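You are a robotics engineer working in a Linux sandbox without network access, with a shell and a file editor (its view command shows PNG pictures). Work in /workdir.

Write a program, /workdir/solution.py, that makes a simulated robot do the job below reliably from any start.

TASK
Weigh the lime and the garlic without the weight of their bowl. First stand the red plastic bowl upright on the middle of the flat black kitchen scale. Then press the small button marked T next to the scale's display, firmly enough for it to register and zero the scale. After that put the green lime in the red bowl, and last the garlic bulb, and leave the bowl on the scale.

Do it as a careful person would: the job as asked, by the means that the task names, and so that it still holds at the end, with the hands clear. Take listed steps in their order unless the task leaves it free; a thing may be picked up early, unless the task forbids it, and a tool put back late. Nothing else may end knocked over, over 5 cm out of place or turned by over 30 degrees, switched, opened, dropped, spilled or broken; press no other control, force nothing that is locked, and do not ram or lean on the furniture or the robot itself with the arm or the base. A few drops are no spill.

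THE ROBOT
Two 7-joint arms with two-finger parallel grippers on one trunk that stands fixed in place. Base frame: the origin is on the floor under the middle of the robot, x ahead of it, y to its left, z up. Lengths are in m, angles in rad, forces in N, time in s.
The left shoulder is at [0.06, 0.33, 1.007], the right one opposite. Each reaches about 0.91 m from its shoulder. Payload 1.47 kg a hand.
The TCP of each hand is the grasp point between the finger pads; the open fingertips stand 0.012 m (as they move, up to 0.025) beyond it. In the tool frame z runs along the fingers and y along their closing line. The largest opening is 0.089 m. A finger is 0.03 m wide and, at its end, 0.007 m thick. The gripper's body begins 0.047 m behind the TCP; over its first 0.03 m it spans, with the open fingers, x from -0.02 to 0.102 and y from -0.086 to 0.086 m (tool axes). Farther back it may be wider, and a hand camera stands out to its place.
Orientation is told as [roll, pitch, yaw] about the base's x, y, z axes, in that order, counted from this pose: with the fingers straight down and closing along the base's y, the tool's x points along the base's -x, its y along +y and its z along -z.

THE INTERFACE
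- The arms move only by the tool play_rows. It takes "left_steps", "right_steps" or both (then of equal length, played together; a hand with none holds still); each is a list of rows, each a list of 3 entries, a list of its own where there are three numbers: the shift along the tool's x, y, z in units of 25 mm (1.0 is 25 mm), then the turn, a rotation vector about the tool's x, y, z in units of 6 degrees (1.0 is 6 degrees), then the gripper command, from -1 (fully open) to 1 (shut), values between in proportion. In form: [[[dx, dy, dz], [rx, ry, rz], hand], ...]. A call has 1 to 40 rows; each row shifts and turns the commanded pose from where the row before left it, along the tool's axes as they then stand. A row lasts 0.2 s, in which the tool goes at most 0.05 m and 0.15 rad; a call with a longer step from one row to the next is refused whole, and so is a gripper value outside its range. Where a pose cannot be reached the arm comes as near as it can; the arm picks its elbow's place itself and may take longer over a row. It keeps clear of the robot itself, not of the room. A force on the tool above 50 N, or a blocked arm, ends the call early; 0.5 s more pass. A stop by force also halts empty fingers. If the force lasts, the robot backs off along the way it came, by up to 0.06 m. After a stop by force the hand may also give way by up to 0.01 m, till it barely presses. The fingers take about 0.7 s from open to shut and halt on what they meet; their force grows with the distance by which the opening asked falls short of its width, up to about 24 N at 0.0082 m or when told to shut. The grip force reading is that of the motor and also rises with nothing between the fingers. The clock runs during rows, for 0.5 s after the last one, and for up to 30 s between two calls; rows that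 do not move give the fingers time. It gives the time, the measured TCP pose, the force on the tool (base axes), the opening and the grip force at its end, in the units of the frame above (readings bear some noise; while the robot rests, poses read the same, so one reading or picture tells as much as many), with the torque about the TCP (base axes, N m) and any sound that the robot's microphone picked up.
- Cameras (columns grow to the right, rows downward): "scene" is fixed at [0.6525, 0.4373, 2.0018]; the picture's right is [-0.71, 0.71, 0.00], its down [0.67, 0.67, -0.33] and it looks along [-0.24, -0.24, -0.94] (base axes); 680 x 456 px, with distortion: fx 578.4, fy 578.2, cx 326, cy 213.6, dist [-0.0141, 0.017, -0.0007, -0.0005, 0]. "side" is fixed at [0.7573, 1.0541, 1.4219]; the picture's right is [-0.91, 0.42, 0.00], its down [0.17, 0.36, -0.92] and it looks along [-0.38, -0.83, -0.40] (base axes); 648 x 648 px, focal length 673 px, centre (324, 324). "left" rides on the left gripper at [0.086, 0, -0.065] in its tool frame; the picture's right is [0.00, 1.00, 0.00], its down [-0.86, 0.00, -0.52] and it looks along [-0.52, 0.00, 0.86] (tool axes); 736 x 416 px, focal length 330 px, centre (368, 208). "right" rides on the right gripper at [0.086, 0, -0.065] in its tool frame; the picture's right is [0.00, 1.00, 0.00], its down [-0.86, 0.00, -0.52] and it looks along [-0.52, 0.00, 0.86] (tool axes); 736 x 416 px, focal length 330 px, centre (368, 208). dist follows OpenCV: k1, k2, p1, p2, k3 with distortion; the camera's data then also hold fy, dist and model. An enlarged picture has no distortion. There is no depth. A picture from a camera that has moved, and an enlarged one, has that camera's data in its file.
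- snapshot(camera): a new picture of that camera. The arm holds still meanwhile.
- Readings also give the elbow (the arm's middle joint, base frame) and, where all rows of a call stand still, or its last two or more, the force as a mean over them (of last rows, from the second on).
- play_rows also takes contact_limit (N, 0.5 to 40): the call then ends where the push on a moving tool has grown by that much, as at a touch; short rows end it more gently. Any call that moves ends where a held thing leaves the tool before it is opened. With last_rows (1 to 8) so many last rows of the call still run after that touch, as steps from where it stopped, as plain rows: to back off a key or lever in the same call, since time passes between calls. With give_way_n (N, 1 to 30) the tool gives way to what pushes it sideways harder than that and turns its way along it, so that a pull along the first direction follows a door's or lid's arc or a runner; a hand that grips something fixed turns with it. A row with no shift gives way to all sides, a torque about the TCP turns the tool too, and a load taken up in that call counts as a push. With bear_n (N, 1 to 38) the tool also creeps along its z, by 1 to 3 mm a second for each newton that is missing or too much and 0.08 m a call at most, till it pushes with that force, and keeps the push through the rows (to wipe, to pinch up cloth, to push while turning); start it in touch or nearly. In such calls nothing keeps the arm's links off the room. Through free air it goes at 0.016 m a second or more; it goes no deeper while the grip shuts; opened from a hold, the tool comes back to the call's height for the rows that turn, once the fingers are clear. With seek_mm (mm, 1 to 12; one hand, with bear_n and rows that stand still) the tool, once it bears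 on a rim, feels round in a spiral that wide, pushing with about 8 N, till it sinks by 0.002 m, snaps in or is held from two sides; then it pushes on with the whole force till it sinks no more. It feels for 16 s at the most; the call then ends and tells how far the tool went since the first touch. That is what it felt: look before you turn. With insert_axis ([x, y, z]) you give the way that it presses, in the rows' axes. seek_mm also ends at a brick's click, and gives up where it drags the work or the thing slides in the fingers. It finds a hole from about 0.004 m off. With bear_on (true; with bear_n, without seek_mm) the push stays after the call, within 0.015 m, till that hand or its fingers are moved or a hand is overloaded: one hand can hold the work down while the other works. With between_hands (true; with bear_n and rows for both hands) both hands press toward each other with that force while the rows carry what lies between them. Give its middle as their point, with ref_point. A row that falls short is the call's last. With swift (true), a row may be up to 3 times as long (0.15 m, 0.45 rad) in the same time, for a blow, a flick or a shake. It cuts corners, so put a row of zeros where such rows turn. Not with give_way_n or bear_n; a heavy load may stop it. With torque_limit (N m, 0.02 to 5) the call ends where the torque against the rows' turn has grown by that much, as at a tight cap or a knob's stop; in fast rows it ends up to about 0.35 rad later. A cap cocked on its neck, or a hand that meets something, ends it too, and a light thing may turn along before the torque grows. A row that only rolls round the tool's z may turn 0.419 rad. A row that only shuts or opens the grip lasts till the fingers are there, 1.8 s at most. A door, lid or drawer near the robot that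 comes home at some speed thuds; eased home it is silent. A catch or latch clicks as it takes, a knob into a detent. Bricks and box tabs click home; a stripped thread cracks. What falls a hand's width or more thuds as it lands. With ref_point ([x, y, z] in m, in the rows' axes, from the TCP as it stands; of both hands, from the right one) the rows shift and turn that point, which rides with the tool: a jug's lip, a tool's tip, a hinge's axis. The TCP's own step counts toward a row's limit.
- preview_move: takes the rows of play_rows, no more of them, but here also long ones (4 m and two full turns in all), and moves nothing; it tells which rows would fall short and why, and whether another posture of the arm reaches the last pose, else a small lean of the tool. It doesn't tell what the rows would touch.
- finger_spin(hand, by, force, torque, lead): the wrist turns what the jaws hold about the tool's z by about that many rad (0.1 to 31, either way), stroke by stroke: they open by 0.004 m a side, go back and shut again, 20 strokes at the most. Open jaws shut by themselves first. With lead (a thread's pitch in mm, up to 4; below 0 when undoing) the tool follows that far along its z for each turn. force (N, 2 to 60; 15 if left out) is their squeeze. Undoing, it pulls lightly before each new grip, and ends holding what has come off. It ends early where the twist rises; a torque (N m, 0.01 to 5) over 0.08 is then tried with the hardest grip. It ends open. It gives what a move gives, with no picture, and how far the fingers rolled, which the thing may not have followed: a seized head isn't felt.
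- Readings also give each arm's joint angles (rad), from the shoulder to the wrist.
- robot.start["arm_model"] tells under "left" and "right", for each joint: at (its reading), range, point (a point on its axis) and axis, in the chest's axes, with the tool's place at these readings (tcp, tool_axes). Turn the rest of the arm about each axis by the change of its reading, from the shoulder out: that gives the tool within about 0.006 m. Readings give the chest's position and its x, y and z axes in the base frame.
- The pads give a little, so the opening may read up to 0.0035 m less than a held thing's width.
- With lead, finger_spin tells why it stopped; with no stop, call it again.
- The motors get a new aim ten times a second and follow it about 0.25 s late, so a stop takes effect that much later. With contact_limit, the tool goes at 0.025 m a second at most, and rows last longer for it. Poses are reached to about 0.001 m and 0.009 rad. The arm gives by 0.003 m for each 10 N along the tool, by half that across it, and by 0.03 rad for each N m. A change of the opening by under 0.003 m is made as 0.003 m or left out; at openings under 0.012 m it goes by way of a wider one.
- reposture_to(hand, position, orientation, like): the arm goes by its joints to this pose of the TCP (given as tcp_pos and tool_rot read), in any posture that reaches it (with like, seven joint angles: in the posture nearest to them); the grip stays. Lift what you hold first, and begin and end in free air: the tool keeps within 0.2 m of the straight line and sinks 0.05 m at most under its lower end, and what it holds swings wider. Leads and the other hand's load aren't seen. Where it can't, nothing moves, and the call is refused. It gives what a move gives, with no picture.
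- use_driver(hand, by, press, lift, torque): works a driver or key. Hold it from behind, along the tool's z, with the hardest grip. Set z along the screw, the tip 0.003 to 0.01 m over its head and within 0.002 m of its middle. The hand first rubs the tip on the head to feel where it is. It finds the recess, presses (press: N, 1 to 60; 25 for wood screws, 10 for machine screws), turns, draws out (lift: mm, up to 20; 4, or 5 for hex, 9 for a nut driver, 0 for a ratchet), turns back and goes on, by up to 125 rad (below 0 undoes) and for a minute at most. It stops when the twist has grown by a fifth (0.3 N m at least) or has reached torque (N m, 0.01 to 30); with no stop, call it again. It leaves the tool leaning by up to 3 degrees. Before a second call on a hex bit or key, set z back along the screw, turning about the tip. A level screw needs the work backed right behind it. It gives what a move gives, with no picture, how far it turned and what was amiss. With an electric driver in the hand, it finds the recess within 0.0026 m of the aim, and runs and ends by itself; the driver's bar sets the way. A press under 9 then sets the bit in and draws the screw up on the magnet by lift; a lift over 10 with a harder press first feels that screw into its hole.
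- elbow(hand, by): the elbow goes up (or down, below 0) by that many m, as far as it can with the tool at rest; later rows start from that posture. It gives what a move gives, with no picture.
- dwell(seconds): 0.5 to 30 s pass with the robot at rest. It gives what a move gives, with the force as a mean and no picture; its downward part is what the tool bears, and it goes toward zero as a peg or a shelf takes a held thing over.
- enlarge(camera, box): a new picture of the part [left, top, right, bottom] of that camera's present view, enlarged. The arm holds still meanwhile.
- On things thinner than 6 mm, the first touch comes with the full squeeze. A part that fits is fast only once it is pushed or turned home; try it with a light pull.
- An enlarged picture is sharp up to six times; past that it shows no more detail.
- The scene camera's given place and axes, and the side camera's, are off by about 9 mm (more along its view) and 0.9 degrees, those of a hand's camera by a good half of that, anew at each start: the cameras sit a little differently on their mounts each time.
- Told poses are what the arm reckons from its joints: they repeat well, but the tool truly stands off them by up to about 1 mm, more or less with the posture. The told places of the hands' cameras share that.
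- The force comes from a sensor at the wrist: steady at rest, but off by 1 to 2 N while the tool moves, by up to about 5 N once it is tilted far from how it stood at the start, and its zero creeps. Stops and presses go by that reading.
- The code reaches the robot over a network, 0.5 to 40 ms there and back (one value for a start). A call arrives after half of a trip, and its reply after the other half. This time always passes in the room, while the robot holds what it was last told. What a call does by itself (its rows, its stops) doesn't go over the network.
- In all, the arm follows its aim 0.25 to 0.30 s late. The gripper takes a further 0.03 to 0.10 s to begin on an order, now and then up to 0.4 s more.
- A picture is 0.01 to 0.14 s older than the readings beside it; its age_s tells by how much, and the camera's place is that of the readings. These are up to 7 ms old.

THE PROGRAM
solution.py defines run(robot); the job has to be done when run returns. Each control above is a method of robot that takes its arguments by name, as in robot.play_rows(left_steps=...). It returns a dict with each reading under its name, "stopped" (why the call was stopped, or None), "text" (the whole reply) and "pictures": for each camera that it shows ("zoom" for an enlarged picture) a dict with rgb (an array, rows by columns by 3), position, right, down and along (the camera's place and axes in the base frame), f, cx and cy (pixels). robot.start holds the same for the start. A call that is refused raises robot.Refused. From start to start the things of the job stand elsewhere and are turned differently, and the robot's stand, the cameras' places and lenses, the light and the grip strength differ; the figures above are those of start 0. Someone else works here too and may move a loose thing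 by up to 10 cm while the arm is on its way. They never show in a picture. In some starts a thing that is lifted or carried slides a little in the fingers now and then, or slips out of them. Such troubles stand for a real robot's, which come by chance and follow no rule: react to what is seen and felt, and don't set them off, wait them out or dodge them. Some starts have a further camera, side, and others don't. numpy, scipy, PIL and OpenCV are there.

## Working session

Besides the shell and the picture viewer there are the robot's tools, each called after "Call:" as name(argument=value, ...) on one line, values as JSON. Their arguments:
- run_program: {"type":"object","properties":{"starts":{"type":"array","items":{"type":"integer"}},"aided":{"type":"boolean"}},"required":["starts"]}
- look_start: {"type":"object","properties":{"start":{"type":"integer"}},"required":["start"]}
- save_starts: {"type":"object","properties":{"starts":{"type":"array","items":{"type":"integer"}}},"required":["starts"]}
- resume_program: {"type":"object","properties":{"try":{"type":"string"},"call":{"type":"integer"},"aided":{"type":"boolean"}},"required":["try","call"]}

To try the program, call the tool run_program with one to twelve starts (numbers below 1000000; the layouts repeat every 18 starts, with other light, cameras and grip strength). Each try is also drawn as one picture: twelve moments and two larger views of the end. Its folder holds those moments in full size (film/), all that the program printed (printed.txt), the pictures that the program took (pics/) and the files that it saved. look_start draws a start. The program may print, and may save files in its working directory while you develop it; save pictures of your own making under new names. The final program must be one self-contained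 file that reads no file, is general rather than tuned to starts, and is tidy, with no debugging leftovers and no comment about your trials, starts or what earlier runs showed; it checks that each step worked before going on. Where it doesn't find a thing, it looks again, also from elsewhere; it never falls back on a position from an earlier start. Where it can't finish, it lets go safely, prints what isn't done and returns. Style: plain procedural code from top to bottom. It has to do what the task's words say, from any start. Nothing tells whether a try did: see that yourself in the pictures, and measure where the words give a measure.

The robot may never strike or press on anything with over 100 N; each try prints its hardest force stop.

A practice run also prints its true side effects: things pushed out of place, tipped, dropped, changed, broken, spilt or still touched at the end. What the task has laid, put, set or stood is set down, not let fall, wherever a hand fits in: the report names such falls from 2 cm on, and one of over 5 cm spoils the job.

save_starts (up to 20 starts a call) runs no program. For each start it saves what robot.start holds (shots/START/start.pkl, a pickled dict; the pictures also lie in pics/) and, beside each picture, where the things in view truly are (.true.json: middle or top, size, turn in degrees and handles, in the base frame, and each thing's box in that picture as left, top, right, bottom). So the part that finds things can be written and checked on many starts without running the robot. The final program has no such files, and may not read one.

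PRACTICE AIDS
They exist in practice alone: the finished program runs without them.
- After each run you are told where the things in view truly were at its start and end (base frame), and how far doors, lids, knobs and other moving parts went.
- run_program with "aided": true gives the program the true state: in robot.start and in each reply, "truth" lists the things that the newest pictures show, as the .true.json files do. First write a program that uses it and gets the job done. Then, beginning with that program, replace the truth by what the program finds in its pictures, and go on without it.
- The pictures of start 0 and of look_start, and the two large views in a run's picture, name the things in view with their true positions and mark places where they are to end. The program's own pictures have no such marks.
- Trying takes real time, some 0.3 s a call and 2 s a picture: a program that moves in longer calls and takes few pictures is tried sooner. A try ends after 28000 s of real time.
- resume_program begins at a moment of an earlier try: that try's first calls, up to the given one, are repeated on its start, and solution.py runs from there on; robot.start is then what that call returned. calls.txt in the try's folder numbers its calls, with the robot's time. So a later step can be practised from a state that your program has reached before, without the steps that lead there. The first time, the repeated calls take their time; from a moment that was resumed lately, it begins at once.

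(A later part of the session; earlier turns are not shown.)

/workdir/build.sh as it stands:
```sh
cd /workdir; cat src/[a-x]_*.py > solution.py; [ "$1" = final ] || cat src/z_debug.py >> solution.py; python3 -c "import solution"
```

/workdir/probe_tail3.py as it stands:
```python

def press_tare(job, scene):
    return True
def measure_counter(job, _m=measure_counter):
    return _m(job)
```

Call:
resume_program(try="015_start3019", call=143)

```text
start 3019: the program ran to its end; ended at 266 s after 71 calls; force stops 0; side effects: none; picture: runs/024_start3019/film.png
truly, at the start (base frame, m): plastic bowl middle [0.6, 0.38, 0.93], turned 90.0 degrees; kitchen scale pan top [0.648, -0.23, 0.918], turned -90.0 degrees; kitchen scale tare button middle [0.544, -0.285, 0.919], slid to -0.0 (shut 0.0, open 0.002); lime middle [0.615, 0.125, 0.921], turned 3.0 degrees; garlic bulb middle [0.62, -0.032, 0.918], turned 24.0 degrees; bread slice middle [0.581, 0.667, 0.917]; rice measuring cup middle [0.58, 0.53, 0.933], turned 90.0 degrees; bread board middle [0.58, 0.725, 0.905], turned 92.0 degrees; tongs middle [0.54, 0.016, 0.915], turned 90.0 degrees; bread slice middle [0.581, 0.782, 0.917]; kitchen scale middle [0.63, -0.23, 0.909], turned -90.0 degrees; mixer beater middle [0.74, 0.08, 1.17], turned to -0.0 degrees (shut 0.0, open 360.0); toaster browning dial middle [0.692, 0.66, 0.938], turned to 100.0 degrees (shut 0.0, open 250.0)
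truly, at the end (base frame, m): plastic bowl middle [0.648, -0.23, 0.948], turned 41.0 degrees; kitchen scale pan top [0.648, -0.23, 0.918], turned -90.0 degrees; kitchen scale tare button middle [0.544, -0.285, 0.919], slid to -0.0 (shut 0.0, open 0.002); lime middle [0.633, -0.21, 0.946], turned -55.0 degrees; garlic bulb middle [0.668, -0.243, 0.943], turned 7.0 degrees; rice measuring cup middle [0.58, 0.53, 0.933], turned 90.0 degrees; cream jug middle [0.58, 0.23, 0.945], turned 90.0 degrees; empty drink can middle [0.34, -0.7, 1.101], turned -180.0 degrees; clay filter tap middle [0.715, -0.54, 1.088], turned to 0.0 degrees (shut 0.0, open 60.0); kitchen scale middle [0.63, -0.23, 0.909], turned -90.0 degrees; empty drink can middle [0.255, -0.7, 1.101], turned -140.0 degrees; rice cooker heat dial middle [0.713, 0.4, 0.952], turned to 210.0 degrees (shut 210.0, open 0.0); plastic beaker middle [0.69, -0.54, 0.958], turned 90.0 degrees; bread slice middle [0.581, 0.667, 0.917]; empty drink can middle [0.17, -0.7, 1.101], turned -100.0 degrees; rice cooker lid middle [0.843, 0.4, 1.115], turned -90.0 degrees
truly, parts that move: kitchen scale tare button slides from 0 (shut) to 2 (open) mm: -0 at the start, -0 to -0 on the way, -0 at the end; mixer beater turns from 0 (shut) to 360 (open) degrees: -0 at the start, -0 to -0 on the way, -0 at the end; toaster browning dial turns from 0 (shut) to 250 (open) degrees: 100 at the start, 100 to 100 on the way, 100 at the end; clay filter tap turns from 0 (shut) to 60 (open) degrees: 0 at the start, 0 to 0 on the way, 0 at the end; rice cooker heat dial turns from 210 (shut) to 0 (open) degrees: 210 at the start, 210 to 210 on the way, 210 at the end; mixer head turns from 0 (shut) to 55 (open) degrees: 55 at the start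, 55 to 55 on the way, 55 at the end; torch switch turns from -10 (shut) to 10 (open) degrees: -10 at the start, -10 to -10 on the way, -10 at the end; toaster lever slides from 0 (shut) to 76 (open) mm: -0 at the start, -0 to -0 on the way, -0 at the end
The scale shows an unlikely 173 g; touching the bowl to check it.
The lime and the garlic are in the bowl on the zeroed scale, which shows 110 g.
```

```bash
cd /workdir && cp solution_final_v1.py solution.py; r=$(ls -d runs/* | tail -1); cut -c1-260 $r/trace.txt; python3 check_all.py $r
```

```text
calibrate [pics 16:16] -> True
survey [pics 4:16] -> {bowl:{foot:[0.6473, -0.2298, 0.9181], mouth:[-0.0111, 0.021, 0.9997]}, scale:{ahead:[1.0, 0.0044, 0.0], pan:[0.6478, -0.2298, 0.9186]}, lime:[0.631, -0.2094, 0.9499], garlic:[0.6639, -0.2422, 0.9477]}
survey [pics 16:28] -> {bowl:{foot:[0.6472, -0.2299, 0.9181], mouth:[-0.0076, 0.0217, 0.9997]}, scale:{ahead:[1.0, 0.0058, 0.0], pan:[0.6476, -0.2301, 0.9186]}, lime:[0.631, -0.2097, 0.9506], garlic:[0.6643, -0.2425, 0.9469]}
read_display [pics 28:28] -> 173
   239.6 r 8  [0.5704, -0.2431, 1.0636] ypr(9,0,0) j [ 0.2 -0.  -0. ] e-0.31 F [0.0, -0.3, 0.1] w 0.0 
bowl_shift [pics 29:29] -> [-0.0014, -0.0011, 0.0]
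   243.2 r 2 {'contact_limit': 4} [0.5687, -0.2436, 1.0107] ypr(10,0,0) j [ 0.2 -0.  -0. ] e-0.31 F [0.0, -0.5, -0.2] w 0.0 
   245.5 r 10 {'contact_limit': 3} [0.5694, -0.2434, 1.0037] ypr(10,0,0) j [ 0.2 -0.  -0. ] e-0.31 F [-0.3, -0.3, 0.8] w 0.0 STOP stopped in row 9 (right hand): touch
   247.0 r 5  [0.5692, -0.2436, 1.0074] ypr(10,0,0) j [ 0.2 -0.  -0. ] e-0.31 F [-0.6, 0.0, -0.4] w 0.0 
   248.2 r 3  [0.5692, -0.2435, 1.0673] ypr(10,0,0) j [ 0.2 -0.  -0. ] e-0.31 F [-0.3, -0.4, -0.4] w 0.0 
   249.8 r 5  [0.469, -0.2794, 1.17] ypr(0,0,0) j [ 0.2 -0.   0.1] e-0.33 F [-0.3, -0.2, -0.7] w 0.0 
   straighten right 249.8 [ 0.2 -0. ] -0.3319 -> 250.7 [ 0.2 -0.2 -0.   1.6 -0.   1.7  0.1] None
touch_rim [pics 28:29] -> None
survey [pics 29:41] -> {bowl:{foot:[0.6474, -0.2297, 0.9181], mouth:[-0.007, 0.023, 0.9997]}, scale:{ahead:[1.0, 0.0058, 0.0], pan:[0.6476, -0.2294, 0.9186]}, lime:[0.6312, -0.2093, 0.9503], garlic:[0.6642, -0.2423, 0.9463]}
read_display [pics 41:41] -> 110
1
```

View /workdir/m.png

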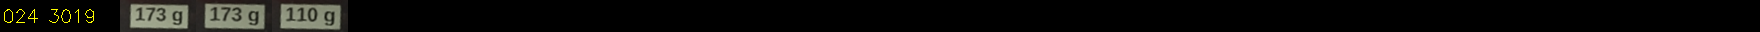

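```bash
cd /workdir && sh build.sh && cat probe_tail3.py >> solution.py && printf 'FOOD["lime"]["grams"] = 50\n' >> solution.py
```

```text
(no output)
```

Call:
resume_program(try="014_start3010", call=150)

```text
start 3010: the program ran to its end; ended at 304 s after 98 calls; force stops 0; side effects: none; picture: runs/025_start3010/film.png
truly, at the start (base frame, m): plastic bowl middle [0.55, 0.33, 0.93], turned 90.0 degrees; kitchen scale pan top [0.598, -0.28, 0.918], turned -90.0 degrees; kitchen scale tare button middle [0.494, -0.335, 0.919], slid to -0.0 (shut 0.0, open 0.002); lime middle [0.576, -0.06, 0.921], turned 116.0 degrees; garlic bulb middle [0.648, -0.151, 0.918], turned -32.0 degrees; cream jug middle [0.53, 0.18, 0.945], turned 90.0 degrees; tongs middle [0.49, -0.034, 0.915], turned 90.0 degrees; mixer beater middle [0.69, 0.03, 1.17], turned to -0.0 degrees (shut 0.0, open 360.0); kitchen scale middle [0.58, -0.28, 0.909], turned -90.0 degrees; rice cooker heat dial middle [0.663, 0.35, 0.952], turned to 210.0 degrees (shut 210.0, open 0.0)
truly, at the end (base frame, m): plastic bowl middle [0.6, -0.279, 0.948], turned 42.0 degrees; kitchen scale pan top [0.598, -0.28, 0.918], turned -90.0 degrees; kitchen scale tare button middle [0.494, -0.335, 0.919], slid to -0.0 (shut 0.0, open 0.002); lime middle [0.625, -0.278, 0.946], turned 105.0 degrees; garlic bulb middle [0.576, -0.274, 0.943], turned -135.0 degrees; rice measuring cup middle [0.53, 0.48, 0.933], turned 90.0 degrees; kitchen scale middle [0.58, -0.28, 0.909], turned -90.0 degrees; cream jug middle [0.53, 0.18, 0.945], turned 90.0 degrees; rice cooker heat dial middle [0.663, 0.35, 0.952], turned to 210.0 degrees (shut 210.0, open 0.0); bread slice middle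 [0.531, 0.617, 0.917]; clay filter tap middle [0.665, -0.59, 1.088], turned to 0.0 degrees (shut 0.0, open 60.0); empty drink can middle [0.29, -0.75, 1.101], turned -180.0 degrees; plastic beaker middle [0.64, -0.59, 0.958], turned 90.0 degrees; bread board middle [0.53, 0.675, 0.905], turned 92.0 degrees; toaster browning dial middle [0.642, 0.61, 0.938], turned to 100.0 degrees (shut 0.0, open 250.0); empty drink can middle [0.205, -0.75, 1.101], turned -140.0 degrees
truly, parts that move: kitchen scale tare button slides from 0 (shut) to 2 (open) mm: -0 at the start, -0 to 2 on the way, -0 at the end; mixer beater turns from 0 (shut) to 360 (open) degrees: -0 at the start, -0 to -0 on the way, -0 at the end; rice cooker heat dial turns from 210 (shut) to 0 (open) degrees: 210 at the start, 210 to 210 on the way, 210 at the end; clay filter tap turns from 0 (shut) to 60 (open) degrees: 0 at the start, 0 to 0 on the way, 0 at the end; toaster browning dial turns from 0 (shut) to 250 (open) degrees: 100 at the start, 100 to 100 on the way, 100 at the end; mixer head turns from 0 (shut) to 55 (open) degrees: 55 at the start, 55 to 55 on the way, 55 at the end; torch switch turns from -10 (shut) to 10 (open) degrees: -10 at the start, -10 to -10 on the way, -10 at the end; toaster cancel button slides from 0 (shut) to 2 (open) mm: -0 at the start, -0 to -0 on the way, -0 at the end
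The scale shows an unlikely 110 g; touching the bowl to check it.
The scale shows an unlikely 110 g; touching the bowl to check it.
The lime and the garlic are in the bowl on the zeroed scale, which shows 110 g.
```

```bash
cd /workdir && r=$(ls -d runs/* | tail -1); cut -c1-200 $r/trace.txt; sh build.sh final; cp solution.py solution_final_v2.py; diff solution_final_v1.py solution.py; python3 -m pyflakes solution.py 2>&1 | head; grep -n "open(\|pickle\|truth" solution.py
```

```text
calibrate [pics 16:16] -> True
survey [pics 4:16] -> {bowl:{foot:[0.5976, -0.2792, 0.9174], mouth:[-0.0001, 0.022, 0.9998]}, scale:{ahead:[0.9998, -0.0175, 0.0], pan:[0.5959, -0.2823, 0.9184]}, lime:[0.6199, -0.2777, 0.9501], garli
survey [pics 16:28] -> {bowl:{foot:[0.5976, -0.2794, 0.9173], mouth:[-0.0004, 0.0287, 0.9996]}, scale:{ahead:[1.0, -0.0087, 0.0], pan:[0.5959, -0.2814, 0.9184]}, lime:[0.62, -0.2777, 0.9501], garlic:[
read_display [pics 28:28] -> 110
   245.0 r 9  [0.5191, -0.287, 1.062] ypr(5,0,0) j [ 0.1 -0.   0. ] e-0.33 F [-0.5, 0.6, -0.2] w 0.0 
bowl_shift [pics 29:29] -> [-0.0009, -0.0005, 0.0]
   247.8 r 2 {'contact_limit': 4} [0.5186, -0.2868, 1.0108] ypr(5,0,0) j [ 0.1 -0.   0. ] e-0.33 F [-0.2, 0.3, -0.2] w 0.0 
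   250.5 r 11 {'contact_limit': 3} [0.5188, -0.2864, 1.0026] ypr(5,0,0) j [ 0.1 -0.   0. ] e-0.33 F [-0.7, 0.6, 2.4] w 0.0 
   252.3 r 6  [0.5192, -0.2879, 1.0062] ypr(5,0,0) j [ 0.1 -0.   0. ] e-0.33 F [-0.3, 0.4, -0.4] w 0.0 
   253.5 r 3  [0.5189, -0.2871, 1.0666] ypr(5,0,0) j [ 0.1 -0.   0. ] e-0.33 F [0.0, 0.3, -0.5] w 0.0 
   255.1 r 4  [0.4266, -0.281, 1.1698] ypr(1,0,0) j [0.1 0.  0.1] e-0.33 F [-0.4, 0.5, 0.0] w 0.0 
   straighten right 255.1 [0.1 0. ] -0.3347 -> 255.8 [ 0.1 -0.3  0.   1.8  0.   1.7  0.1] None
touch_rim [pics 28:29] -> None
survey [pics 29:41] -> {bowl:{foot:[0.5977, -0.2792, 0.9175], mouth:[0.001, 0.0243, 0.9997]}, scale:{ahead:[1.0, -0.0087, 0.0], pan:[0.5964, -0.2814, 0.9184]}, lime:[0.6201, -0.2774, 0.9504], garlic:[
read_display [pics 41:41] -> 110
   277.5 r 9  [0.5191, -0.2859, 1.0618] ypr(5,0,0) j [ 0.1 -0.   0. ] e-0.33 F [-0.3, 0.4, 0.3] w 0.0 
bowl_shift [pics 42:42] -> [-0.0008, -0.0003, 0.0]
   280.2 r 2 {'contact_limit': 4} [0.5197, -0.2878, 1.0107] ypr(5,0,0) j [ 0.1 -0.   0. ] e-0.33 F [-0.1, 0.5, 0.0] w 0.0 
   283.3 r 11 {'contact_limit': 3} [0.5198, -0.2864, 1.0027] ypr(6,0,0) j [ 0.1 -0.   0. ] e-0.33 F [-0.3, 0.5, 0.3] w 0.0 STOP stopped in row 11 (right hand): touch
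   285.1 r 6  [0.519, -0.2869, 1.0074] ypr(6,0,0) j [ 0.1 -0.  -0. ] e-0.33 F [-0.2, 0.3, -0.4] w 0.0 
   286.3 r 3  [0.519, -0.2869, 1.0675] ypr(6,0,0) j [ 0.1 -0.  -0. ] e-0.33 F [0.0, 0.5, -0.3] w 0.0 
   287.7 r 4  [0.4268, -0.2798, 1.1709] ypr(0,0,0) j [0.1 0.  0.1] e-0.33 F [-0.4, 0.2, -0.2] w 0.0 
   straighten right 287.7 [0.1 0. ] -0.3341 -> 288.5 [ 0.1 -0.3  0.   1.8  0.   1.7  0.1] None
touch_rim [pics 41:42] -> None
survey [pics 42:54] -> {bowl:{foot:[0.5977, -0.2794, 0.9173], mouth:[0.0028, 0.0293, 0.9996]}, scale:{ahead:[0.9999, -0.0116, 0.0], pan:[0.5961, -0.2822, 0.9184]}, lime:[0.6202, -0.2777, 0.9499], garl
read_display [pics 54:54] -> 110
335,336c335,346
< FOOD = {"lime": {"radius": 0.0235, "rest": 0.021, "weight": 0.7},
<         "garlic": {"radius": 0.022, "rest": 0.017, "weight": 0.4}}
---
> SIGN_DOT = 0.0016
> SIGNS = (".####. ..##.. .####. .####. ...##. ###### .####. ###### .####. .####. ..........",
>          "##..## ####.. ##..## ##..## ..###. ##.... ##..## ....## ##..## ##..## ..........",
>          "##..## ..##.. ....## ....## ..###. ##.... ##.... ...##. ##..## ##..## .....#####",
>          "##..## ..##.. ....## ....## .#.##. #####. #####. ...##. ##..## ##..## ....##..##",
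>          "##..## ..##.. ...##. ..###. .#.##. ##..## ##..## ..##.. .####. ##..## ....##..##",
>          "##..## ..##.. ..##.. ....## #..##. ....## ##..## ..##.. ##..## .##### ....##..##",
>          "##..## ..##.. .##... ....## ###### ....## ##..## ..##.. ##..## ....## ....##..##",
>          "##..## ..##.. ##.... ##..## ...##. ##..## ##..## .##... ##..## ##..## ....##..##",
>          ".####. ###### ###### .####. ...##. .####. .####. .##... .####. .####. .....#####")
> FOOD = {"lime": {"radius": 0.0235, "rest": 0.021, "grams": 70},
>         "garlic": {"radius": 0.022, "rest": 0.017, "grams": 40}}
516,527c526,541
< def shows_zero(view, scale):
<     """Whether the display reads "0 g": two signs, of which the first is a ring."""
<     patch = scale_patch(view, scale["display"], scale["ahead"], 0.028, 0.0105, 0.00025)
<     ink = patch < (np.percentile(patch, 80) + np.percentile(patch, 2)) / 2
<     labels, _ = ndimage.label(ink.sum(axis=0) >= 4)
<     signs = [span for span, in ndimage.find_objects(labels) if span.stop - span.start > 12]
<     if len(signs) != 2 or signs[1].stop - signs[0].start > 135:
<         return False
<     first = ink[:, signs[0]]
<     hole = ndimage.binary_fill_holes(np.pad(first, ((1, 0), (0, 0)), constant_values=True))[1:] & ~first
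<     heights = [rows.stop - rows.start for rows, _ in ndimage.find_objects(ndimage.label(hole)[0])]
<     return max(heights, default=0) > 0.5 * first.any(axis=1).sum()
---
> def lettering(grams):
>     """How the display shows that weight, with two cells to each dot of the signs."""
>     dots = np.array([[dot == "#" for dot in row + " "] for row in SIGNS])
>     text = [dots[:, 7 * int(digit):7 * int(digit) + 7] for digit in str(grams)] + [dots[:, 70:]]
>     margin = 7 * (3 - len(str(grams))) + 2
>     return blur(1 - np.pad(np.kron(np.hstack(text), np.ones((2, 2))), ((1, 1), (margin, margin))), 1)
> 
> 
> def read_display(views, scale):
>     """The grams on the display, leaving out any minus, or None if no view shows them legibly."""
>     patches = [scale_patch(view, scale["display"], scale["ahead"], 0.032, 0.013, SIGN_DOT / 2) for view in views]
>     patches = [patch for patch in patches if patch.min() > 0]
>     fits = np.array([[cv2.matchTemplate(patch, pattern, cv2.TM_CCOEFF_NORMED).max() for patch in patches]
>                      for pattern in map(lettering, range(1000))])
>     legible = fits.max(axis=0) > 0.72
>     return int(fits[:, legible].sum(axis=1).argmax()) if legible.any() else None
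943c957
<     return {**scene, "heights": clutter_heights(job, views, foods)}
---
>     return {**scene, "views": views, "heights": clutter_heights(job, views, foods)}
968c982
<          "lime": "put the lime in the bowl", "garlic": "put the garlic in the bowl"}
---
>          "lime": "put the lime in the bowl", "garlic": "put the garlic in the bowl", "weight": "read a steady weight"}
1097c1111
<         zero = pressed and shows_zero(view, seen or scale)
---
>         zero = pressed and read_display([view], seen or scale) == 0
1129c1143
<     if borne(job, hand) - plan["empty"] > FOOD[name]["weight"] + 0.75:
---
>     if borne(job, hand) - plan["empty"] > FOOD[name]["grams"] / 100 + 0.75:
1160a1175,1196
> def touch_rim(job, scene):
>     """Touches the bowl's rim lightly, so that a reading that has stuck settles anew."""
>     space, bowl = free_space(job, scene), scene["bowl"]
>     foot = np.r_[bowl["foot"][:2], scene["scale"]["pan"][2]]
>     hand = min(HANDS, key=lambda side: apart(shoulder(job, side), foot))
>     outward = bearing(job, hand, foot)
>     pos, rot = foot - BOWL_RADIUS * heading(outward) + (BOWL_HEIGHT + tip_reach(0.0)) * UP, attitude(outward, 0, 0)
>     if (move(job, hand, route(job, hand, space, pos + 0.06 * UP, rot))
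>             and unmoved(job, bowl["foot"], bowl_shift(look(job, hand), bowl))):
>         if move(job, hand, [(pos + 0.008 * UP, rot)], contact_limit=4):
>             move(job, hand, [(pos - 0.002 * UP, rot)], step=0.001, contact_limit=3)
>             move(job, hand, [(pos + 0.005 * UP, rot)], step=0.001)
>         back_out(job, hand, 0.06)
>     withdraw(job, hand, space)
> 
> 
> def believable(readings):
>     """Whether the last reading is about what such food weighs, or keeps coming back after touches on the bowl."""
>     last, usual = readings[-1], sum(food["grams"] for food in FOOD.values())
>     return last is not None and (abs(last - usual) <= 5 or readings[-3:] == [last] * 3)
> 
> 
1168c1204,1207
<         job["undone"] = [step for step in STEPS if not done[step]]
---
>         if all(done.values()):
>             job["readings"].append(read_display(scene["views"], scene["scale"]))
>             done["weight"] = believable(job["readings"])
>         job["undone"] = [step for step in STEPS if not done.get(step)]
1178c1217
<         else:
---
>         elif step in FOOD:
1179a1219,1221
>         elif job["readings"][-1] is not None:
>             print("The scale shows an unlikely", job["readings"][-1], "g; touching the bowl to check it.")
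>             touch_rim(job, scene)
1185c1227,1228
<            "mount": dict.fromkeys(HANDS, np.zeros(6)), "calibrated": False, "scale": None, "failed": [], "doubted": []}
---
>            "mount": dict.fromkeys(HANDS, np.zeros(6)), "calibrated": False, "scale": None,
>            "failed": [], "doubted": [], "readings": []}
1198c1241
<         print("The lime and the garlic are in the bowl on the zeroed scale.")
---
>         print("The lime and the garlic are in the bowl on the zeroed scale, which shows", job["readings"][-1], "g.")
python3.13: No module named pyflakes
```

Call:
run_program(starts=[4014,4015,4016,4017,4018,4019,4020,4021,4022], aided=false)

```text
start 4014: the program ran to its end; ended at 240 s after 183 calls; force stops 0; side effects: none; picture: runs/026_start4014/film.png
truly, at the start (base frame, m): plastic bowl middle [0.6, 0.43, 0.93], turned 90.0 degrees; kitchen scale pan top [0.648, -0.18, 0.918], turned -90.0 degrees; kitchen scale tare button middle [0.544, -0.235, 0.919], slid to -0.0 (shut 0.0, open 0.002); lime middle [0.607, 0.112, 0.921], turned -25.0 degrees; garlic bulb middle [0.623, 0.007, 0.918], turned -40.0 degrees; tongs middle [0.54, 0.066, 0.915], turned 90.0 degrees; kitchen scale middle [0.63, -0.18, 0.909], turned -90.0 degrees; cream jug middle [0.58, 0.28, 0.945], turned 90.0 degrees; mixer beater middle [0.74, 0.13, 1.17], turned to -0.0 degrees (shut 0.0, open 360.0)
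truly, at the end (base frame, m): plastic bowl middle [0.649, -0.18, 0.948], turned 38.0 degrees; kitchen scale pan top [0.648, -0.18, 0.918], turned -90.0 degrees; kitchen scale tare button middle [0.544, -0.235, 0.919], slid to -0.0 (shut 0.0, open 0.002); lime middle [0.661, -0.156, 0.946], turned -135.0 degrees; garlic bulb middle [0.646, -0.2, 0.943], turned 46.0 degrees; empty drink can middle [0.34, -0.65, 1.101], turned -180.0 degrees; cream jug middle [0.58, 0.28, 0.945], turned 90.0 degrees; clay filter tap middle [0.715, -0.49, 1.088], turned to 0.0 degrees (shut 0.0, open 60.0); empty drink can middle [0.255, -0.65, 1.101], turned -140.0 degrees; rice measuring cup middle [0.58, 0.58, 0.933], turned 90.0 degrees; plastic beaker middle [0.69, -0.49, 0.958], turned 90.0 degrees; rice cooker heat dial middle [0.713, 0.45, 0.952], turned to 210.0 degrees (shut 210.0, open 0.0); empty drink can middle [0.17, -0.65, 1.101], turned -100.0 degrees; kitchen scale middle [0.63, -0.18, 0.909], turned -90.0 degrees; mixer beater middle [0.74, 0.13, 1.17], turned to -0.0 degrees (shut 0.0, open 360.0); rice cooker lid middle [0.843, 0.45, 1.115], turned -90.0 degrees
truly, parts that move: kitchen scale tare button slides from 0 (shut) to 2 (open) mm: -0 at the start, -0 to 2 on the way, -0 at the end; mixer beater turns from 0 (shut) to 360 (open) degrees: -0 at the start, -0 to -0 on the way, -0 at the end; clay filter tap turns from 0 (shut) to 60 (open) degrees: 0 at the start, 0 to 0 on the way, 0 at the end; rice cooker heat dial turns from 210 (shut) to 0 (open) degrees: 210 at the start, 210 to 210 on the way, 210 at the end; mixer head turns from 0 (shut) to 55 (open) degrees: 55 at the start, 55 to 55 on the way, 55 at the end; toaster browning dial turns from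 0 (shut) to 250 (open) degrees: 100 at the start, 100 to 100 on the way, 100 at the end; counter top drawer slides from 0 (shut) to 360 (open) mm: 0 at the start, 0 to 0 on the way, 0 at the end
The lime and the garlic are in the bowl on the zeroed scale, which shows 110 g.

start 4015: the program ran to its end; ended at 213 s after 160 calls; force stops 0; side effects: none; picture: runs/026_start4015/film.png
truly, at the start (base frame, m): plastic bowl middle [0.65, 0.38, 0.93], turned 90.0 degrees; kitchen scale pan top [0.698, -0.23, 0.918], turned -90.0 degrees; kitchen scale tare button middle [0.594, -0.285, 0.919], slid to -0.0 (shut 0.0, open 0.002); lime middle [0.662, 0.042, 0.921], turned -101.0 degrees; garlic bulb middle [0.712, -0.062, 0.918], turned 45.0 degrees; cream jug middle [0.63, 0.23, 0.945], turned 90.0 degrees; tongs middle [0.59, 0.016, 0.915], turned 90.0 degrees; mixer beater middle [0.79, 0.08, 1.17], turned to -0.0 degrees (shut 0.0, open 360.0); kitchen scale middle [0.68, -0.23, 0.909], turned -90.0 degrees
truly, at the end (base frame, m): plastic bowl middle [0.69, -0.227, 0.948], turned 27.0 degrees; kitchen scale pan top [0.698, -0.23, 0.918], turned -90.0 degrees; kitchen scale tare button middle [0.594, -0.285, 0.919], slid to -0.0 (shut 0.0, open 0.002); lime middle [0.703, -0.207, 0.946], turned 142.0 degrees; garlic bulb middle [0.689, -0.248, 0.943], turned 2.0 degrees; rice measuring cup middle [0.63, 0.53, 0.933], turned 90.0 degrees; cream jug middle [0.63, 0.23, 0.945], turned 90.0 degrees; empty drink can middle [0.39, -0.7, 1.101], turned -180.0 degrees; clay filter tap middle [0.765, -0.54, 1.088], turned to 0.0 degrees (shut 0.0, open 60.0); kitchen scale middle [0.68, -0.23, 0.909], turned -90.0 degrees; rice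 cooker heat dial middle [0.763, 0.4, 0.952], turned to 210.0 degrees (shut 210.0, open 0.0); empty drink can middle [0.305, -0.7, 1.101], turned -140.0 degrees; plastic beaker middle [0.74, -0.54, 0.958], turned 90.0 degrees; bread slice middle [0.631, 0.667, 0.917]; empty drink can middle [0.22, -0.7, 1.101], turned -100.0 degrees; rice cooker lid middle [0.893, 0.4, 1.115], turned -90.0 degrees
truly, parts that move: kitchen scale tare button slides from 0 (shut) to 2 (open) mm: -0 at the start, -0 to 2 on the way, -0 at the end; mixer beater turns from 0 (shut) to 360 (open) degrees: -0 at the start, -0 to -0 on the way, -0 at the end; clay filter tap turns from 0 (shut) to 60 (open) degrees: 0 at the start, 0 to 0 on the way, 0 at the end; rice cooker heat dial turns from 210 (shut) to 0 (open) degrees: 210 at the start, 210 to 210 on the way, 210 at the end; toaster browning dial turns from 0 (shut) to 250 (open) degrees: 100 at the start, 100 to 100 on the way, 100 at the end; mixer head turns from 0 (shut) to 55 (open) degrees: 55 at the start, 55 to 55 on the way, 55 at the end; torch switch turns from -10 (shut) to 10 (open) degrees: -10 at the start, -10 to -10 on the way, -10 at the end; toaster lever slides from 0 (shut) to 76 (open) mm: -0 at the start, -0 to -0 on the way, -0 at the end
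The lime and the garlic are in the bowl on the zeroed scale, which shows 110 g.

start 4016: the program ran to its end; ended at 207 s after 158 calls; force stops 0; side effects: none; picture: runs/026_start4016/film.png
truly, at the start (base frame, m): plastic bowl middle [0.672, 0.37, 0.93], turned 94.0 degrees; kitchen scale pan top [0.698, -0.23, 0.918], turned -90.0 degrees; kitchen scale tare button middle [0.594, -0.285, 0.919], slid to -0.0 (shut 0.0, open 0.002); lime middle [0.678, 0.103, 0.921], turned 85.0 degrees; garlic bulb middle [0.658, -0.032, 0.918], turned -117.0 degrees; tongs middle [0.59, 0.016, 0.915], turned 90.0 degrees; kitchen scale middle [0.68, -0.23, 0.909], turned -90.0 degrees; mixer beater middle [0.79, 0.08, 1.17], turned to -0.0 degrees (shut 0.0, open 360.0)
truly, at the end (base frame, m): plastic bowl middle [0.695, -0.227, 0.948], turned 48.0 degrees; kitchen scale pan top [0.698, -0.23, 0.918], turned -90.0 degrees; kitchen scale tare button middle [0.594, -0.285, 0.919], slid to -0.0 (shut 0.0, open 0.002); lime middle [0.671, -0.228, 0.948], turned 70.0 degrees; garlic bulb middle [0.716, -0.228, 0.943], turned -113.0 degrees; rice measuring cup middle [0.63, 0.53, 0.933], turned 90.0 degrees; cream jug middle [0.63, 0.23, 0.945], turned 90.0 degrees; empty drink can middle [0.39, -0.7, 1.101], turned -180.0 degrees; clay filter tap middle [0.765, -0.54, 1.088], turned to 0.0 degrees (shut 0.0, open 60.0); kitchen scale middle [0.68, -0.23, 0.909], turned -90.0 degrees; empty drink can middle [0.305, -0.7, 1.101], turned -140.0 degrees; rice cooker heat dial middle [0.763, 0.4, 0.952], turned to 210.0 degrees (shut 210.0, open 0.0); plastic beaker middle [0.74, -0.54, 0.958], turned 90.0 degrees; bread slice middle [0.631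, 0.667, 0.917]; empty drink can middle [0.22, -0.7, 1.101], turned -100.0 degrees; rice cooker lid middle [0.893, 0.4, 1.115], turned -90.0 degrees
truly, parts that move: kitchen scale tare button slides from 0 (shut) to 2 (open) mm: -0 at the start, -0 to 2 on the way, -0 at the end; mixer beater turns from 0 (shut) to 360 (open) degrees: -0 at the start, -0 to -0 on the way, -0 at the end; clay filter tap turns from 0 (shut) to 60 (open) degrees: 0 at the start, 0 to 0 on the way, 0 at the end; rice cooker heat dial turns from 210 (shut) to 0 (open) degrees: 210 at the start, 210 to 210 on the way, 210 at the end; toaster browning dial turns from 0 (shut) to 250 (open) degrees: 100 at the start, 100 to 100 on the way, 100 at the end; mixer head turns from 0 (shut) to 55 (open) degrees: 55 at the start, 55 to 55 on the way, 55 at the end; toaster cancel button slides from 0 (shut) to 2 (open) mm: -0 at the start, -0 to -0 on the way, -0 at the end; counter top drawer slides from 0 (shut) to 360 (open) mm: 0 at the start, 0 to 0 on the way, 0 at the end
The lime and the garlic are in the bowl on the zeroed scale, which shows 110 g.

start 4017: the program ran to its end; ended at 210 s after 162 calls; force stops 0; side effects: none; picture: runs/026_start4017/film.png
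truly, at the start (base frame, m): plastic bowl middle [0.6, 0.33, 0.93], turned 90.0 degrees; kitchen scale pan top [0.648, -0.28, 0.918], turned -90.0 degrees; kitchen scale tare button middle [0.544, -0.335, 0.919], slid to -0.0 (shut 0.0, open 0.002); lime middle [0.643, -0.124, 0.921], turned -48.0 degrees; garlic bulb middle [0.611, -0.031, 0.918], turned -84.0 degrees; cream jug middle [0.58, 0.18, 0.945], turned 90.0 degrees; mixer beater middle [0.74, 0.03, 1.17], turned to -0.0 degrees (shut 0.0, open 360.0); tongs middle [0.54, -0.034, 0.915], turned 90.0 degrees
truly, at the end (base frame, m): plastic bowl middle [0.65, -0.273, 0.948], turned 43.0 degrees; kitchen scale pan top [0.648, -0.28, 0.918], turned -90.0 degrees; kitchen scale tare button middle [0.544, -0.335, 0.919], slid to -0.0 (shut 0.0, open 0.002); lime middle [0.665, -0.251, 0.946], turned -72.0 degrees; garlic bulb middle [0.64, -0.289, 0.943], turned 169.0 degrees; rice measuring cup middle [0.58, 0.48, 0.933], turned 90.0 degrees; kitchen scale middle [0.63, -0.28, 0.909], turned -90.0 degrees; cream jug middle [0.58, 0.18, 0.945], turned 90.0 degrees; bread slice middle [0.581, 0.617, 0.917]; rice cooker heat dial middle [0.713, 0.35, 0.952], turned to 210.0 degrees (shut 210.0, open 0.0); empty drink can middle [0.34, -0.75, 1.101], turned -180.0 degrees; plastic beaker middle [0.69, -0.59, 0.958], turned 90.0 degrees; empty drink can middle [0.255, -0.75, 1.101], turned -140.0 degrees; bread board middle [0.58, 0.675, 0.905], turned 92.0 degrees; toaster browning dial middle [0.691, 0.61, 0.938], turned to 100.0 degrees (shut 0.0, open 250.0); tongs middle [0.54, -0.034, 0.915], turned 90.0 degrees
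truly, parts that move: kitchen scale tare button slides from 0 (shut) to 2 (open) mm: -0 at the start, -0 to 2 on the way, -0 at the end; mixer beater turns from 0 (shut) to 360 (open) degrees: -0 at the start, -0 to -0 on the way, -0 at the end; rice cooker heat dial turns from 210 (shut) to 0 (open) degrees: 210 at the start, 210 to 210 on the way, 210 at the end; toaster browning dial turns from 0 (shut) to 250 (open) degrees: 100 at the start, 100 to 100 on the way, 100 at the end; mixer head turns from 0 (shut) to 55 (open) degrees: 55 at the start, 55 to 55 on the way, 55 at the end; torch switch turns from -10 (shut) to 10 (open) degrees: -10 at the start, -10 to -10 on the way, -10 at the end; toaster cancel button slides from 0 (shut) to 2 (open) mm: -0 at the start, -0 to -0 on the way, -0 at the end; toaster lever slides from 0 (shut) to 76 (open) mm: -0 at the start, -0 to -0 on the way, -0 at the end
The lime and the garlic are in the bowl on the zeroed scale, which shows 110 g.

start 4018: the program ran to its end; ended at 234 s after 181 calls; force stops 0; side effects: none; picture: runs/026_start4018/film.png
truly, at the start (base frame, m): plastic bowl middle [0.55, 0.33, 0.93], turned 90.0 degrees; kitchen scale pan top [0.598, -0.28, 0.918], turned -90.0 degrees; kitchen scale tare button middle [0.494, -0.335, 0.919], slid to -0.0 (shut 0.0, open 0.002); lime middle [0.576, -0.06, 0.921], turned 116.0 degrees; garlic bulb middle [0.648, -0.151, 0.918], turned -32.0 degrees; cream jug middle [0.53, 0.18, 0.945], turned 90.0 degrees; mixer beater middle [0.69, 0.03, 1.17], turned to -0.0 degrees (shut 0.0, open 360.0); tongs middle [0.49, -0.034, 0.915], turned 90.0 degrees; kitchen scale middle [0.58, -0.28, 0.909], turned -90.0 degrees
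truly, at the end (base frame, m): plastic bowl middle [0.599, -0.278, 0.948], turned 38.0 degrees; kitchen scale pan top [0.598, -0.28, 0.918], turned -90.0 degrees; kitchen scale tare button middle [0.494, -0.335, 0.919], slid to -0.0 (shut 0.0, open 0.002); lime middle [0.623, -0.276, 0.946], turned 105.0 degrees; garlic bulb middle [0.576, -0.277, 0.943], turned -122.0 degrees; rice measuring cup middle [0.53, 0.48, 0.933], turned 90.0 degrees; kitchen scale middle [0.58, -0.28, 0.909], turned -90.0 degrees; cream jug middle [0.53, 0.18, 0.945], turned 90.0 degrees; bread slice middle [0.531, 0.617, 0.917]; rice cooker heat dial middle [0.663, 0.35, 0.952], turned to 210.0 degrees (shut 210.0, open 0.0); clay filter tap middle [0.665, -0.59, 1.088], turned to 0.0 degrees (shut 0.0, open 60.0); empty drink can middle [0.29, -0.75, 1.101], turned -180.0 degrees; plastic beaker middle [0.64, -0.59, 0.958], turned 90.0 degrees; bread board middle [0.53, 0.675, 0.905], turned 92.0 degrees; empty drink can middle [0.205, -0.75, 1.101], turned -140.0 degrees; toaster browning dial middle [0.642, 0.61, 0.938], turned to 100.0 degrees (shut 0.0, open 250.0)
truly, parts that move: kitchen scale tare button slides from 0 (shut) to 2 (open) mm: -0 at the start, -0 to 2 on the way, -0 at the end; mixer beater turns from 0 (shut) to 360 (open) degrees: -0 at the start, -0 to -0 on the way, -0 at the end; rice cooker heat dial turns from 210 (shut) to 0 (open) degrees: 210 at the start, 210 to 210 on the way, 210 at the end; clay filter tap turns from 0 (shut) to 60 (open) degrees: 0 at the start, 0 to 0 on the way, 0 at the end; toaster browning dial turns from 0 (shut) to 250 (open) degrees: 100 at the start, 100 to 100 on the way, 100 at the end; mixer head turns from 0 (shut)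 to 55 (open) degrees: 55 at the start, 55 to 55 on the way, 55 at the end; torch switch turns from -10 (shut) to 10 (open) degrees: -10 at the start, -10 to -10 on the way, -10 at the end; toaster cancel button slides from 0 (shut) to 2 (open) mm: -0 at the start, -0 to -0 on the way, -0 at the end
The lime and the garlic are in the bowl on the zeroed scale, which shows 110 g.

start 4019: the program ran to its end; ended at 216 s after 162 calls; force stops 0; side effects: none; picture: runs/026_start4019/film.png
truly, at the start (base frame, m): plastic bowl middle [0.572, 0.437, 0.93], turned 100.0 degrees; kitchen scale pan top [0.648, -0.18, 0.918], turned -90.0 degrees; kitchen scale tare button middle [0.544, -0.235, 0.919], slid to -0.0 (shut 0.0, open 0.002); lime middle [0.628, 0.153, 0.921], turned 85.0 degrees; garlic bulb middle [0.674, -0.061, 0.918], turned -88.0 degrees; cream jug middle [0.58, 0.28, 0.945], turned 90.0 degrees; tongs middle [0.54, 0.066, 0.915], turned 90.0 degrees; mixer beater middle [0.74, 0.13, 1.17], turned to -0.0 degrees (shut 0.0, open 360.0)
truly, at the end (base frame, m): plastic bowl middle [0.648, -0.185, 0.948], turned 46.0 degrees; kitchen scale pan top [0.648, -0.18, 0.918], turned -90.0 degrees; kitchen scale tare button middle [0.544, -0.235, 0.919], slid to -0.0 (shut 0.0, open 0.002); lime middle [0.662, -0.16, 0.946], turned -4.0 degrees; garlic bulb middle [0.646, -0.206, 0.943], turned -111.0 degrees; empty drink can middle [0.34, -0.65, 1.101], turned -180.0 degrees; cream jug middle [0.58, 0.28, 0.945], turned 90.0 degrees; empty drink can middle [0.255, -0.65, 1.101], turned -140.0 degrees; clay filter tap middle [0.715, -0.49, 1.088], turned to 0.0 degrees (shut 0.0, open 60.0); rice measuring cup middle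 [0.58, 0.58, 0.933], turned 90.0 degrees; plastic beaker middle [0.69, -0.49, 0.958], turned 90.0 degrees; rice cooker heat dial middle [0.713, 0.45, 0.952], turned to 210.0 degrees (shut 210.0, open 0.0); empty drink can middle [0.17, -0.65, 1.101], turned -100.0 degrees; kitchen scale middle [0.63, -0.18, 0.909], turned -90.0 degrees; mixer beater middle [0.74, 0.13, 1.17], turned to -0.0 degrees (shut 0.0, open 360.0); rice cooker lid middle [0.843, 0.45, 1.115], turned -90.0 degrees
truly, parts that move: kitchen scale tare button slides from 0 (shut) to 2 (open) mm: -0 at the start, -0 to 2 on the way, -0 at the end; mixer beater turns from 0 (shut) to 360 (open) degrees: -0 at the start, -0 to -0 on the way, -0 at the end; clay filter tap turns from 0 (shut) to 60 (open) degrees: 0 at the start, 0 to 0 on the way, 0 at the end; rice cooker heat dial turns from 210 (shut) to 0 (open) degrees: 210 at the start, 210 to 210 on the way, 210 at the end; mixer head turns from 0 (shut) to 55 (open) degrees: 55 at the start, 55 to 55 on the way, 55 at the end; torch switch turns from -10 (shut) to 10 (open) degrees: -10 at the start, -10 to -10 on the way, -10 at the end; toaster browning dial turns from 0 (shut) to 250 (open) degrees: 100 at the start, 100 to 100 on the way, 100 at the end; counter top drawer slides from 0 (shut) to 360 (open) mm: 0 at the start, 0 to 0 on the way, 0 at the end
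The lime and the garlic are in the bowl on the zeroed scale, which shows 110 g.

start 4020: the program ran to its end; ended at 222 s after 160 calls; force stops 0; side effects: none; picture: runs/026_start4020/film.png
truly, at the start (base frame, m): plastic bowl middle [0.566, 0.384, 0.93], turned 168.0 degrees; kitchen scale pan top [0.648, -0.23, 0.918], turned -90.0 degrees; kitchen scale tare button middle [0.544, -0.285, 0.919], slid to -0.0 (shut 0.0, open 0.002); lime middle [0.677, 0.222, 0.921], turned 100.0 degrees; garlic bulb middle [0.683, -0.06, 0.918], turned -7.0 degrees; cream jug middle [0.58, 0.23, 0.945], turned 90.0 degrees; tongs middle [0.54, 0.016, 0.915], turned 90.0 degrees; mixer beater middle [0.74, 0.08, 1.17], turned to -0.0 degrees (shut 0.0, open 360.0); kitchen scale middle [0.63, -0.23, 0.909], turned -90.0 degrees
truly, at the end (base frame, m): plastic bowl middle [0.651, -0.227, 0.948], turned 117.0 degrees; kitchen scale pan top [0.648, -0.23, 0.918], turned -90.0 degrees; kitchen scale tare button middle [0.544, -0.285, 0.919], slid to -0.0 (shut 0.0, open 0.002); lime middle [0.647, -0.202, 0.946], turned -53.0 degrees; garlic bulb middle [0.663, -0.248, 0.943], turned -9.0 degrees; rice measuring cup middle [0.58, 0.53, 0.933], turned 90.0 degrees; cream jug middle [0.58, 0.23, 0.945], turned 90.0 degrees; empty drink can middle [0.34, -0.7, 1.101], turned -180.0 degrees; clay filter tap middle [0.715, -0.54, 1.088], turned to 0.0 degrees (shut 0.0, open 60.0); kitchen scale middle [0.63, -0.23, 0.909], turned -90.0 degrees; empty drink can middle [0.255, -0.7, 1.101], turned -140.0 degrees; rice cooker heat dial middle [0.713, 0.4, 0.952], turned to 210.0 degrees (shut 210.0, open 0.0); plastic beaker middle [0.69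, -0.54, 0.958], turned 90.0 degrees; bread slice middle [0.581, 0.667, 0.917]; empty drink can middle [0.17, -0.7, 1.101], turned -100.0 degrees; rice cooker lid middle [0.843, 0.4, 1.115], turned -90.0 degrees
truly, parts that move: kitchen scale tare button slides from 0 (shut) to 2 (open) mm: -0 at the start, -0 to 2 on the way, -0 at the end; mixer beater turns from 0 (shut) to 360 (open) degrees: -0 at the start, -0 to -0 on the way, -0 at the end; rice cooker heat dial turns from 210 (shut) to 0 (open) degrees: 210 at the start, 210 to 210 on the way, 210 at the end; clay filter tap turns from 0 (shut) to 60 (open) degrees: 0 at the start, 0 to 0 on the way, 0 at the end; mixer head turns from 0 (shut) to 55 (open) degrees: 55 at the start, 55 to 55 on the way, 55 at the end; torch switch turns from -10 (shut) to 10 (open) degrees: -10 at the start, -10 to -10 on the way, -10 at the end; toaster browning dial turns from 0 (shut) to 250 (open) degrees: 100 at the start, 100 to 100 on the way, 100 at the end; toaster lever slides from 0 (shut) to 76 (open) mm: -0 at the start, -0 to -0 on the way, -0 at the end
The lime and the garlic are in the bowl on the zeroed scale, which shows 110 g.

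start 4021: the program ran to its end; ended at 210 s after 160 calls; force stops 0; side effects: none; picture: runs/026_start4021/film.png
truly, at the start (base frame, m): plastic bowl middle [0.55, 0.43, 0.93], turned 90.0 degrees; kitchen scale pan top [0.598, -0.18, 0.918], turned -90.0 degrees; kitchen scale tare button middle [0.494, -0.235, 0.919], slid to -0.0 (shut 0.0, open 0.002); lime middle [0.578, 0.152, 0.921], turned 85.0 degrees; garlic bulb middle [0.638, -0.018, 0.918], turned -1.0 degrees; cream jug middle [0.53, 0.28, 0.945], turned 90.0 degrees; mixer beater middle [0.69, 0.13, 1.17], turned to -0.0 degrees (shut 0.0, open 360.0); tongs middle [0.49, 0.066, 0.915], turned 90.0 degrees; kitchen scale middle [0.58, -0.18, 0.909], turned -90.0 degrees
truly, at the end (base frame, m): plastic bowl middle [0.597, -0.181, 0.948], turned 33.0 degrees; kitchen scale pan top [0.598, -0.18, 0.918], turned -90.0 degrees; kitchen scale tare button middle [0.494, -0.235, 0.919], slid to -0.0 (shut 0.0, open 0.002); lime middle [0.602, -0.158, 0.946], turned -81.0 degrees; garlic bulb middle [0.594, -0.204, 0.943], turned -19.0 degrees; empty drink can middle [0.29, -0.65, 1.101], turned -180.0 degrees; cream jug middle [0.53, 0.28, 0.945], turned 90.0 degrees; empty drink can middle [0.205, -0.65, 1.101], turned -140.0 degrees; clay filter tap middle [0.665, -0.49, 1.088], turned to 0.0 degrees (shut 0.0, open 60.0); rice measuring cup middle [0.53, 0.58, 0.933], turned 90.0 degrees; plastic beaker middle [0.64, -0.49, 0.958], turned 90.0 degrees; empty drink can middle [0.12, -0.65, 1.101], turned -100.0 degrees; rice cooker heat dial middle [0.663, 0.45, 0.952], turned to 210.0 degrees (shut 210.0, open 0.0); kitchen scale middle [0.58, -0.18, 0.909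], turned -90.0 degrees; mixer beater middle [0.69, 0.13, 1.17], turned to -0.0 degrees (shut 0.0, open 360.0); bread slice middle [0.531, 0.717, 0.917]
truly, parts that move: kitchen scale tare button slides from 0 (shut) to 2 (open) mm: -0 at the start, -0 to 2 on the way, -0 at the end; mixer beater turns from 0 (shut) to 360 (open) degrees: -0 at the start, -0 to -0 on the way, -0 at the end; clay filter tap turns from 0 (shut) to 60 (open) degrees: 0 at the start, 0 to 0 on the way, 0 at the end; rice cooker heat dial turns from 210 (shut) to 0 (open) degrees: 210 at the start, 210 to 210 on the way, 210 at the end; mixer head turns from 0 (shut) to 55 (open) degrees: 55 at the start, 55 to 55 on the way, 55 at the end; torch switch turns from -10 (shut) to 10 (open) degrees: -10 at the start, -10 to -10 on the way, -10 at the end; toaster browning dial turns from 0 (shut) to 250 (open) degrees: 100 at the start, 100 to 100 on the way, 100 at the end; toaster lever slides from 0 (shut) to 76 (open) mm: -0 at the start, -0 to -0 on the way, -0 at the end
The lime and the garlic are in the bowl on the zeroed scale, which shows 110 g.

start 4022: the program ran to its end; ended at 211 s after 160 calls; force stops 0; side effects: none; picture: runs/026_start4022/film.png
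truly, at the start (base frame, m): plastic bowl middle [0.65, 0.38, 0.93], turned 90.0 degrees; kitchen scale pan top [0.698, -0.23, 0.918], turned -90.0 degrees; kitchen scale tare button middle [0.594, -0.285, 0.919], slid to -0.0 (shut 0.0, open 0.002); lime middle [0.67, 0.021, 0.921], turned -88.0 degrees; garlic bulb middle [0.668, -0.086, 0.918], turned 37.0 degrees; cream jug middle [0.63, 0.23, 0.945], turned 90.0 degrees; tongs middle [0.59, 0.016, 0.915], turned 90.0 degrees; mixer beater middle [0.79, 0.08, 1.17], turned to -0.0 degrees (shut 0.0, open 360.0)
truly, at the end (base frame, m): plastic bowl middle [0.697, -0.228, 0.948], turned 44.0 degrees; kitchen scale pan top [0.698, -0.23, 0.918], turned -90.0 degrees; kitchen scale tare button middle [0.594, -0.285, 0.919], slid to -0.0 (shut 0.0, open 0.002); lime middle [0.723, -0.223, 0.946], turned -94.0 degrees; garlic bulb middle [0.676, -0.229, 0.943], turned -100.0 degrees; rice measuring cup middle [0.63, 0.53, 0.933], turned 90.0 degrees; cream jug middle [0.63, 0.23, 0.945], turned 90.0 degrees; empty drink can middle [0.39, -0.7, 1.101], turned -180.0 degrees; clay filter tap middle [0.765, -0.54, 1.088], turned to 0.0 degrees (shut 0.0, open 60.0); kitchen scale middle [0.68, -0.23, 0.909], turned -90.0 degrees; rice cooker heat dial middle [0.763, 0.4, 0.952], turned to 210.0 degrees (shut 210.0, open 0.0); empty drink can middle [0.305, -0.7, 1.101], turned -140.0 degrees; plastic beaker middle [0.74, -0.54, 0.958], turned 90.0 degrees; bread slice middle [0.631, 0.667, 0.917]; empty drink can middle [0.22, -0.7, 1.101], turned -100.0 degrees; rice cooker lid middle [0.893, 0.4, 1.115], turned -90.0 degrees
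truly, parts that move: kitchen scale tare button slides from 0 (shut) to 2 (open) mm: -0 at the start, -0 to 2 on the way, -0 at the end; mixer beater turns from 0 (shut) to 360 (open) degrees: -0 at the start, -0 to -0 on the way, -0 at the end; clay filter tap turns from 0 (shut) to 60 (open) degrees: 0 at the start, 0 to 0 on the way, 0 at the end; rice cooker heat dial turns from 210 (shut) to 0 (open) degrees: 210 at the start, 210 to 210 on the way, 210 at the end; toaster browning dial turns from 0 (shut) to 250 (open) degrees: 100 at the start, 100 to 100 on the way, 100 at the end; mixer head turns from 0 (shut) to 55 (open) degrees: 55 at the start, 55 to 55 on the way, 55 at the end; torch switch turns from -10 (shut) to 10 (open) degrees: -10 at the start, -10 to -10 on the way, -10 at the end; toaster lever slides from 0 (shut) to 76 (open) mm: -0 at the start, -0 to -0 on the way, -0 at the end
The lime and the garlic are in the bowl on the zeroed scale, which shows 110 g.
```

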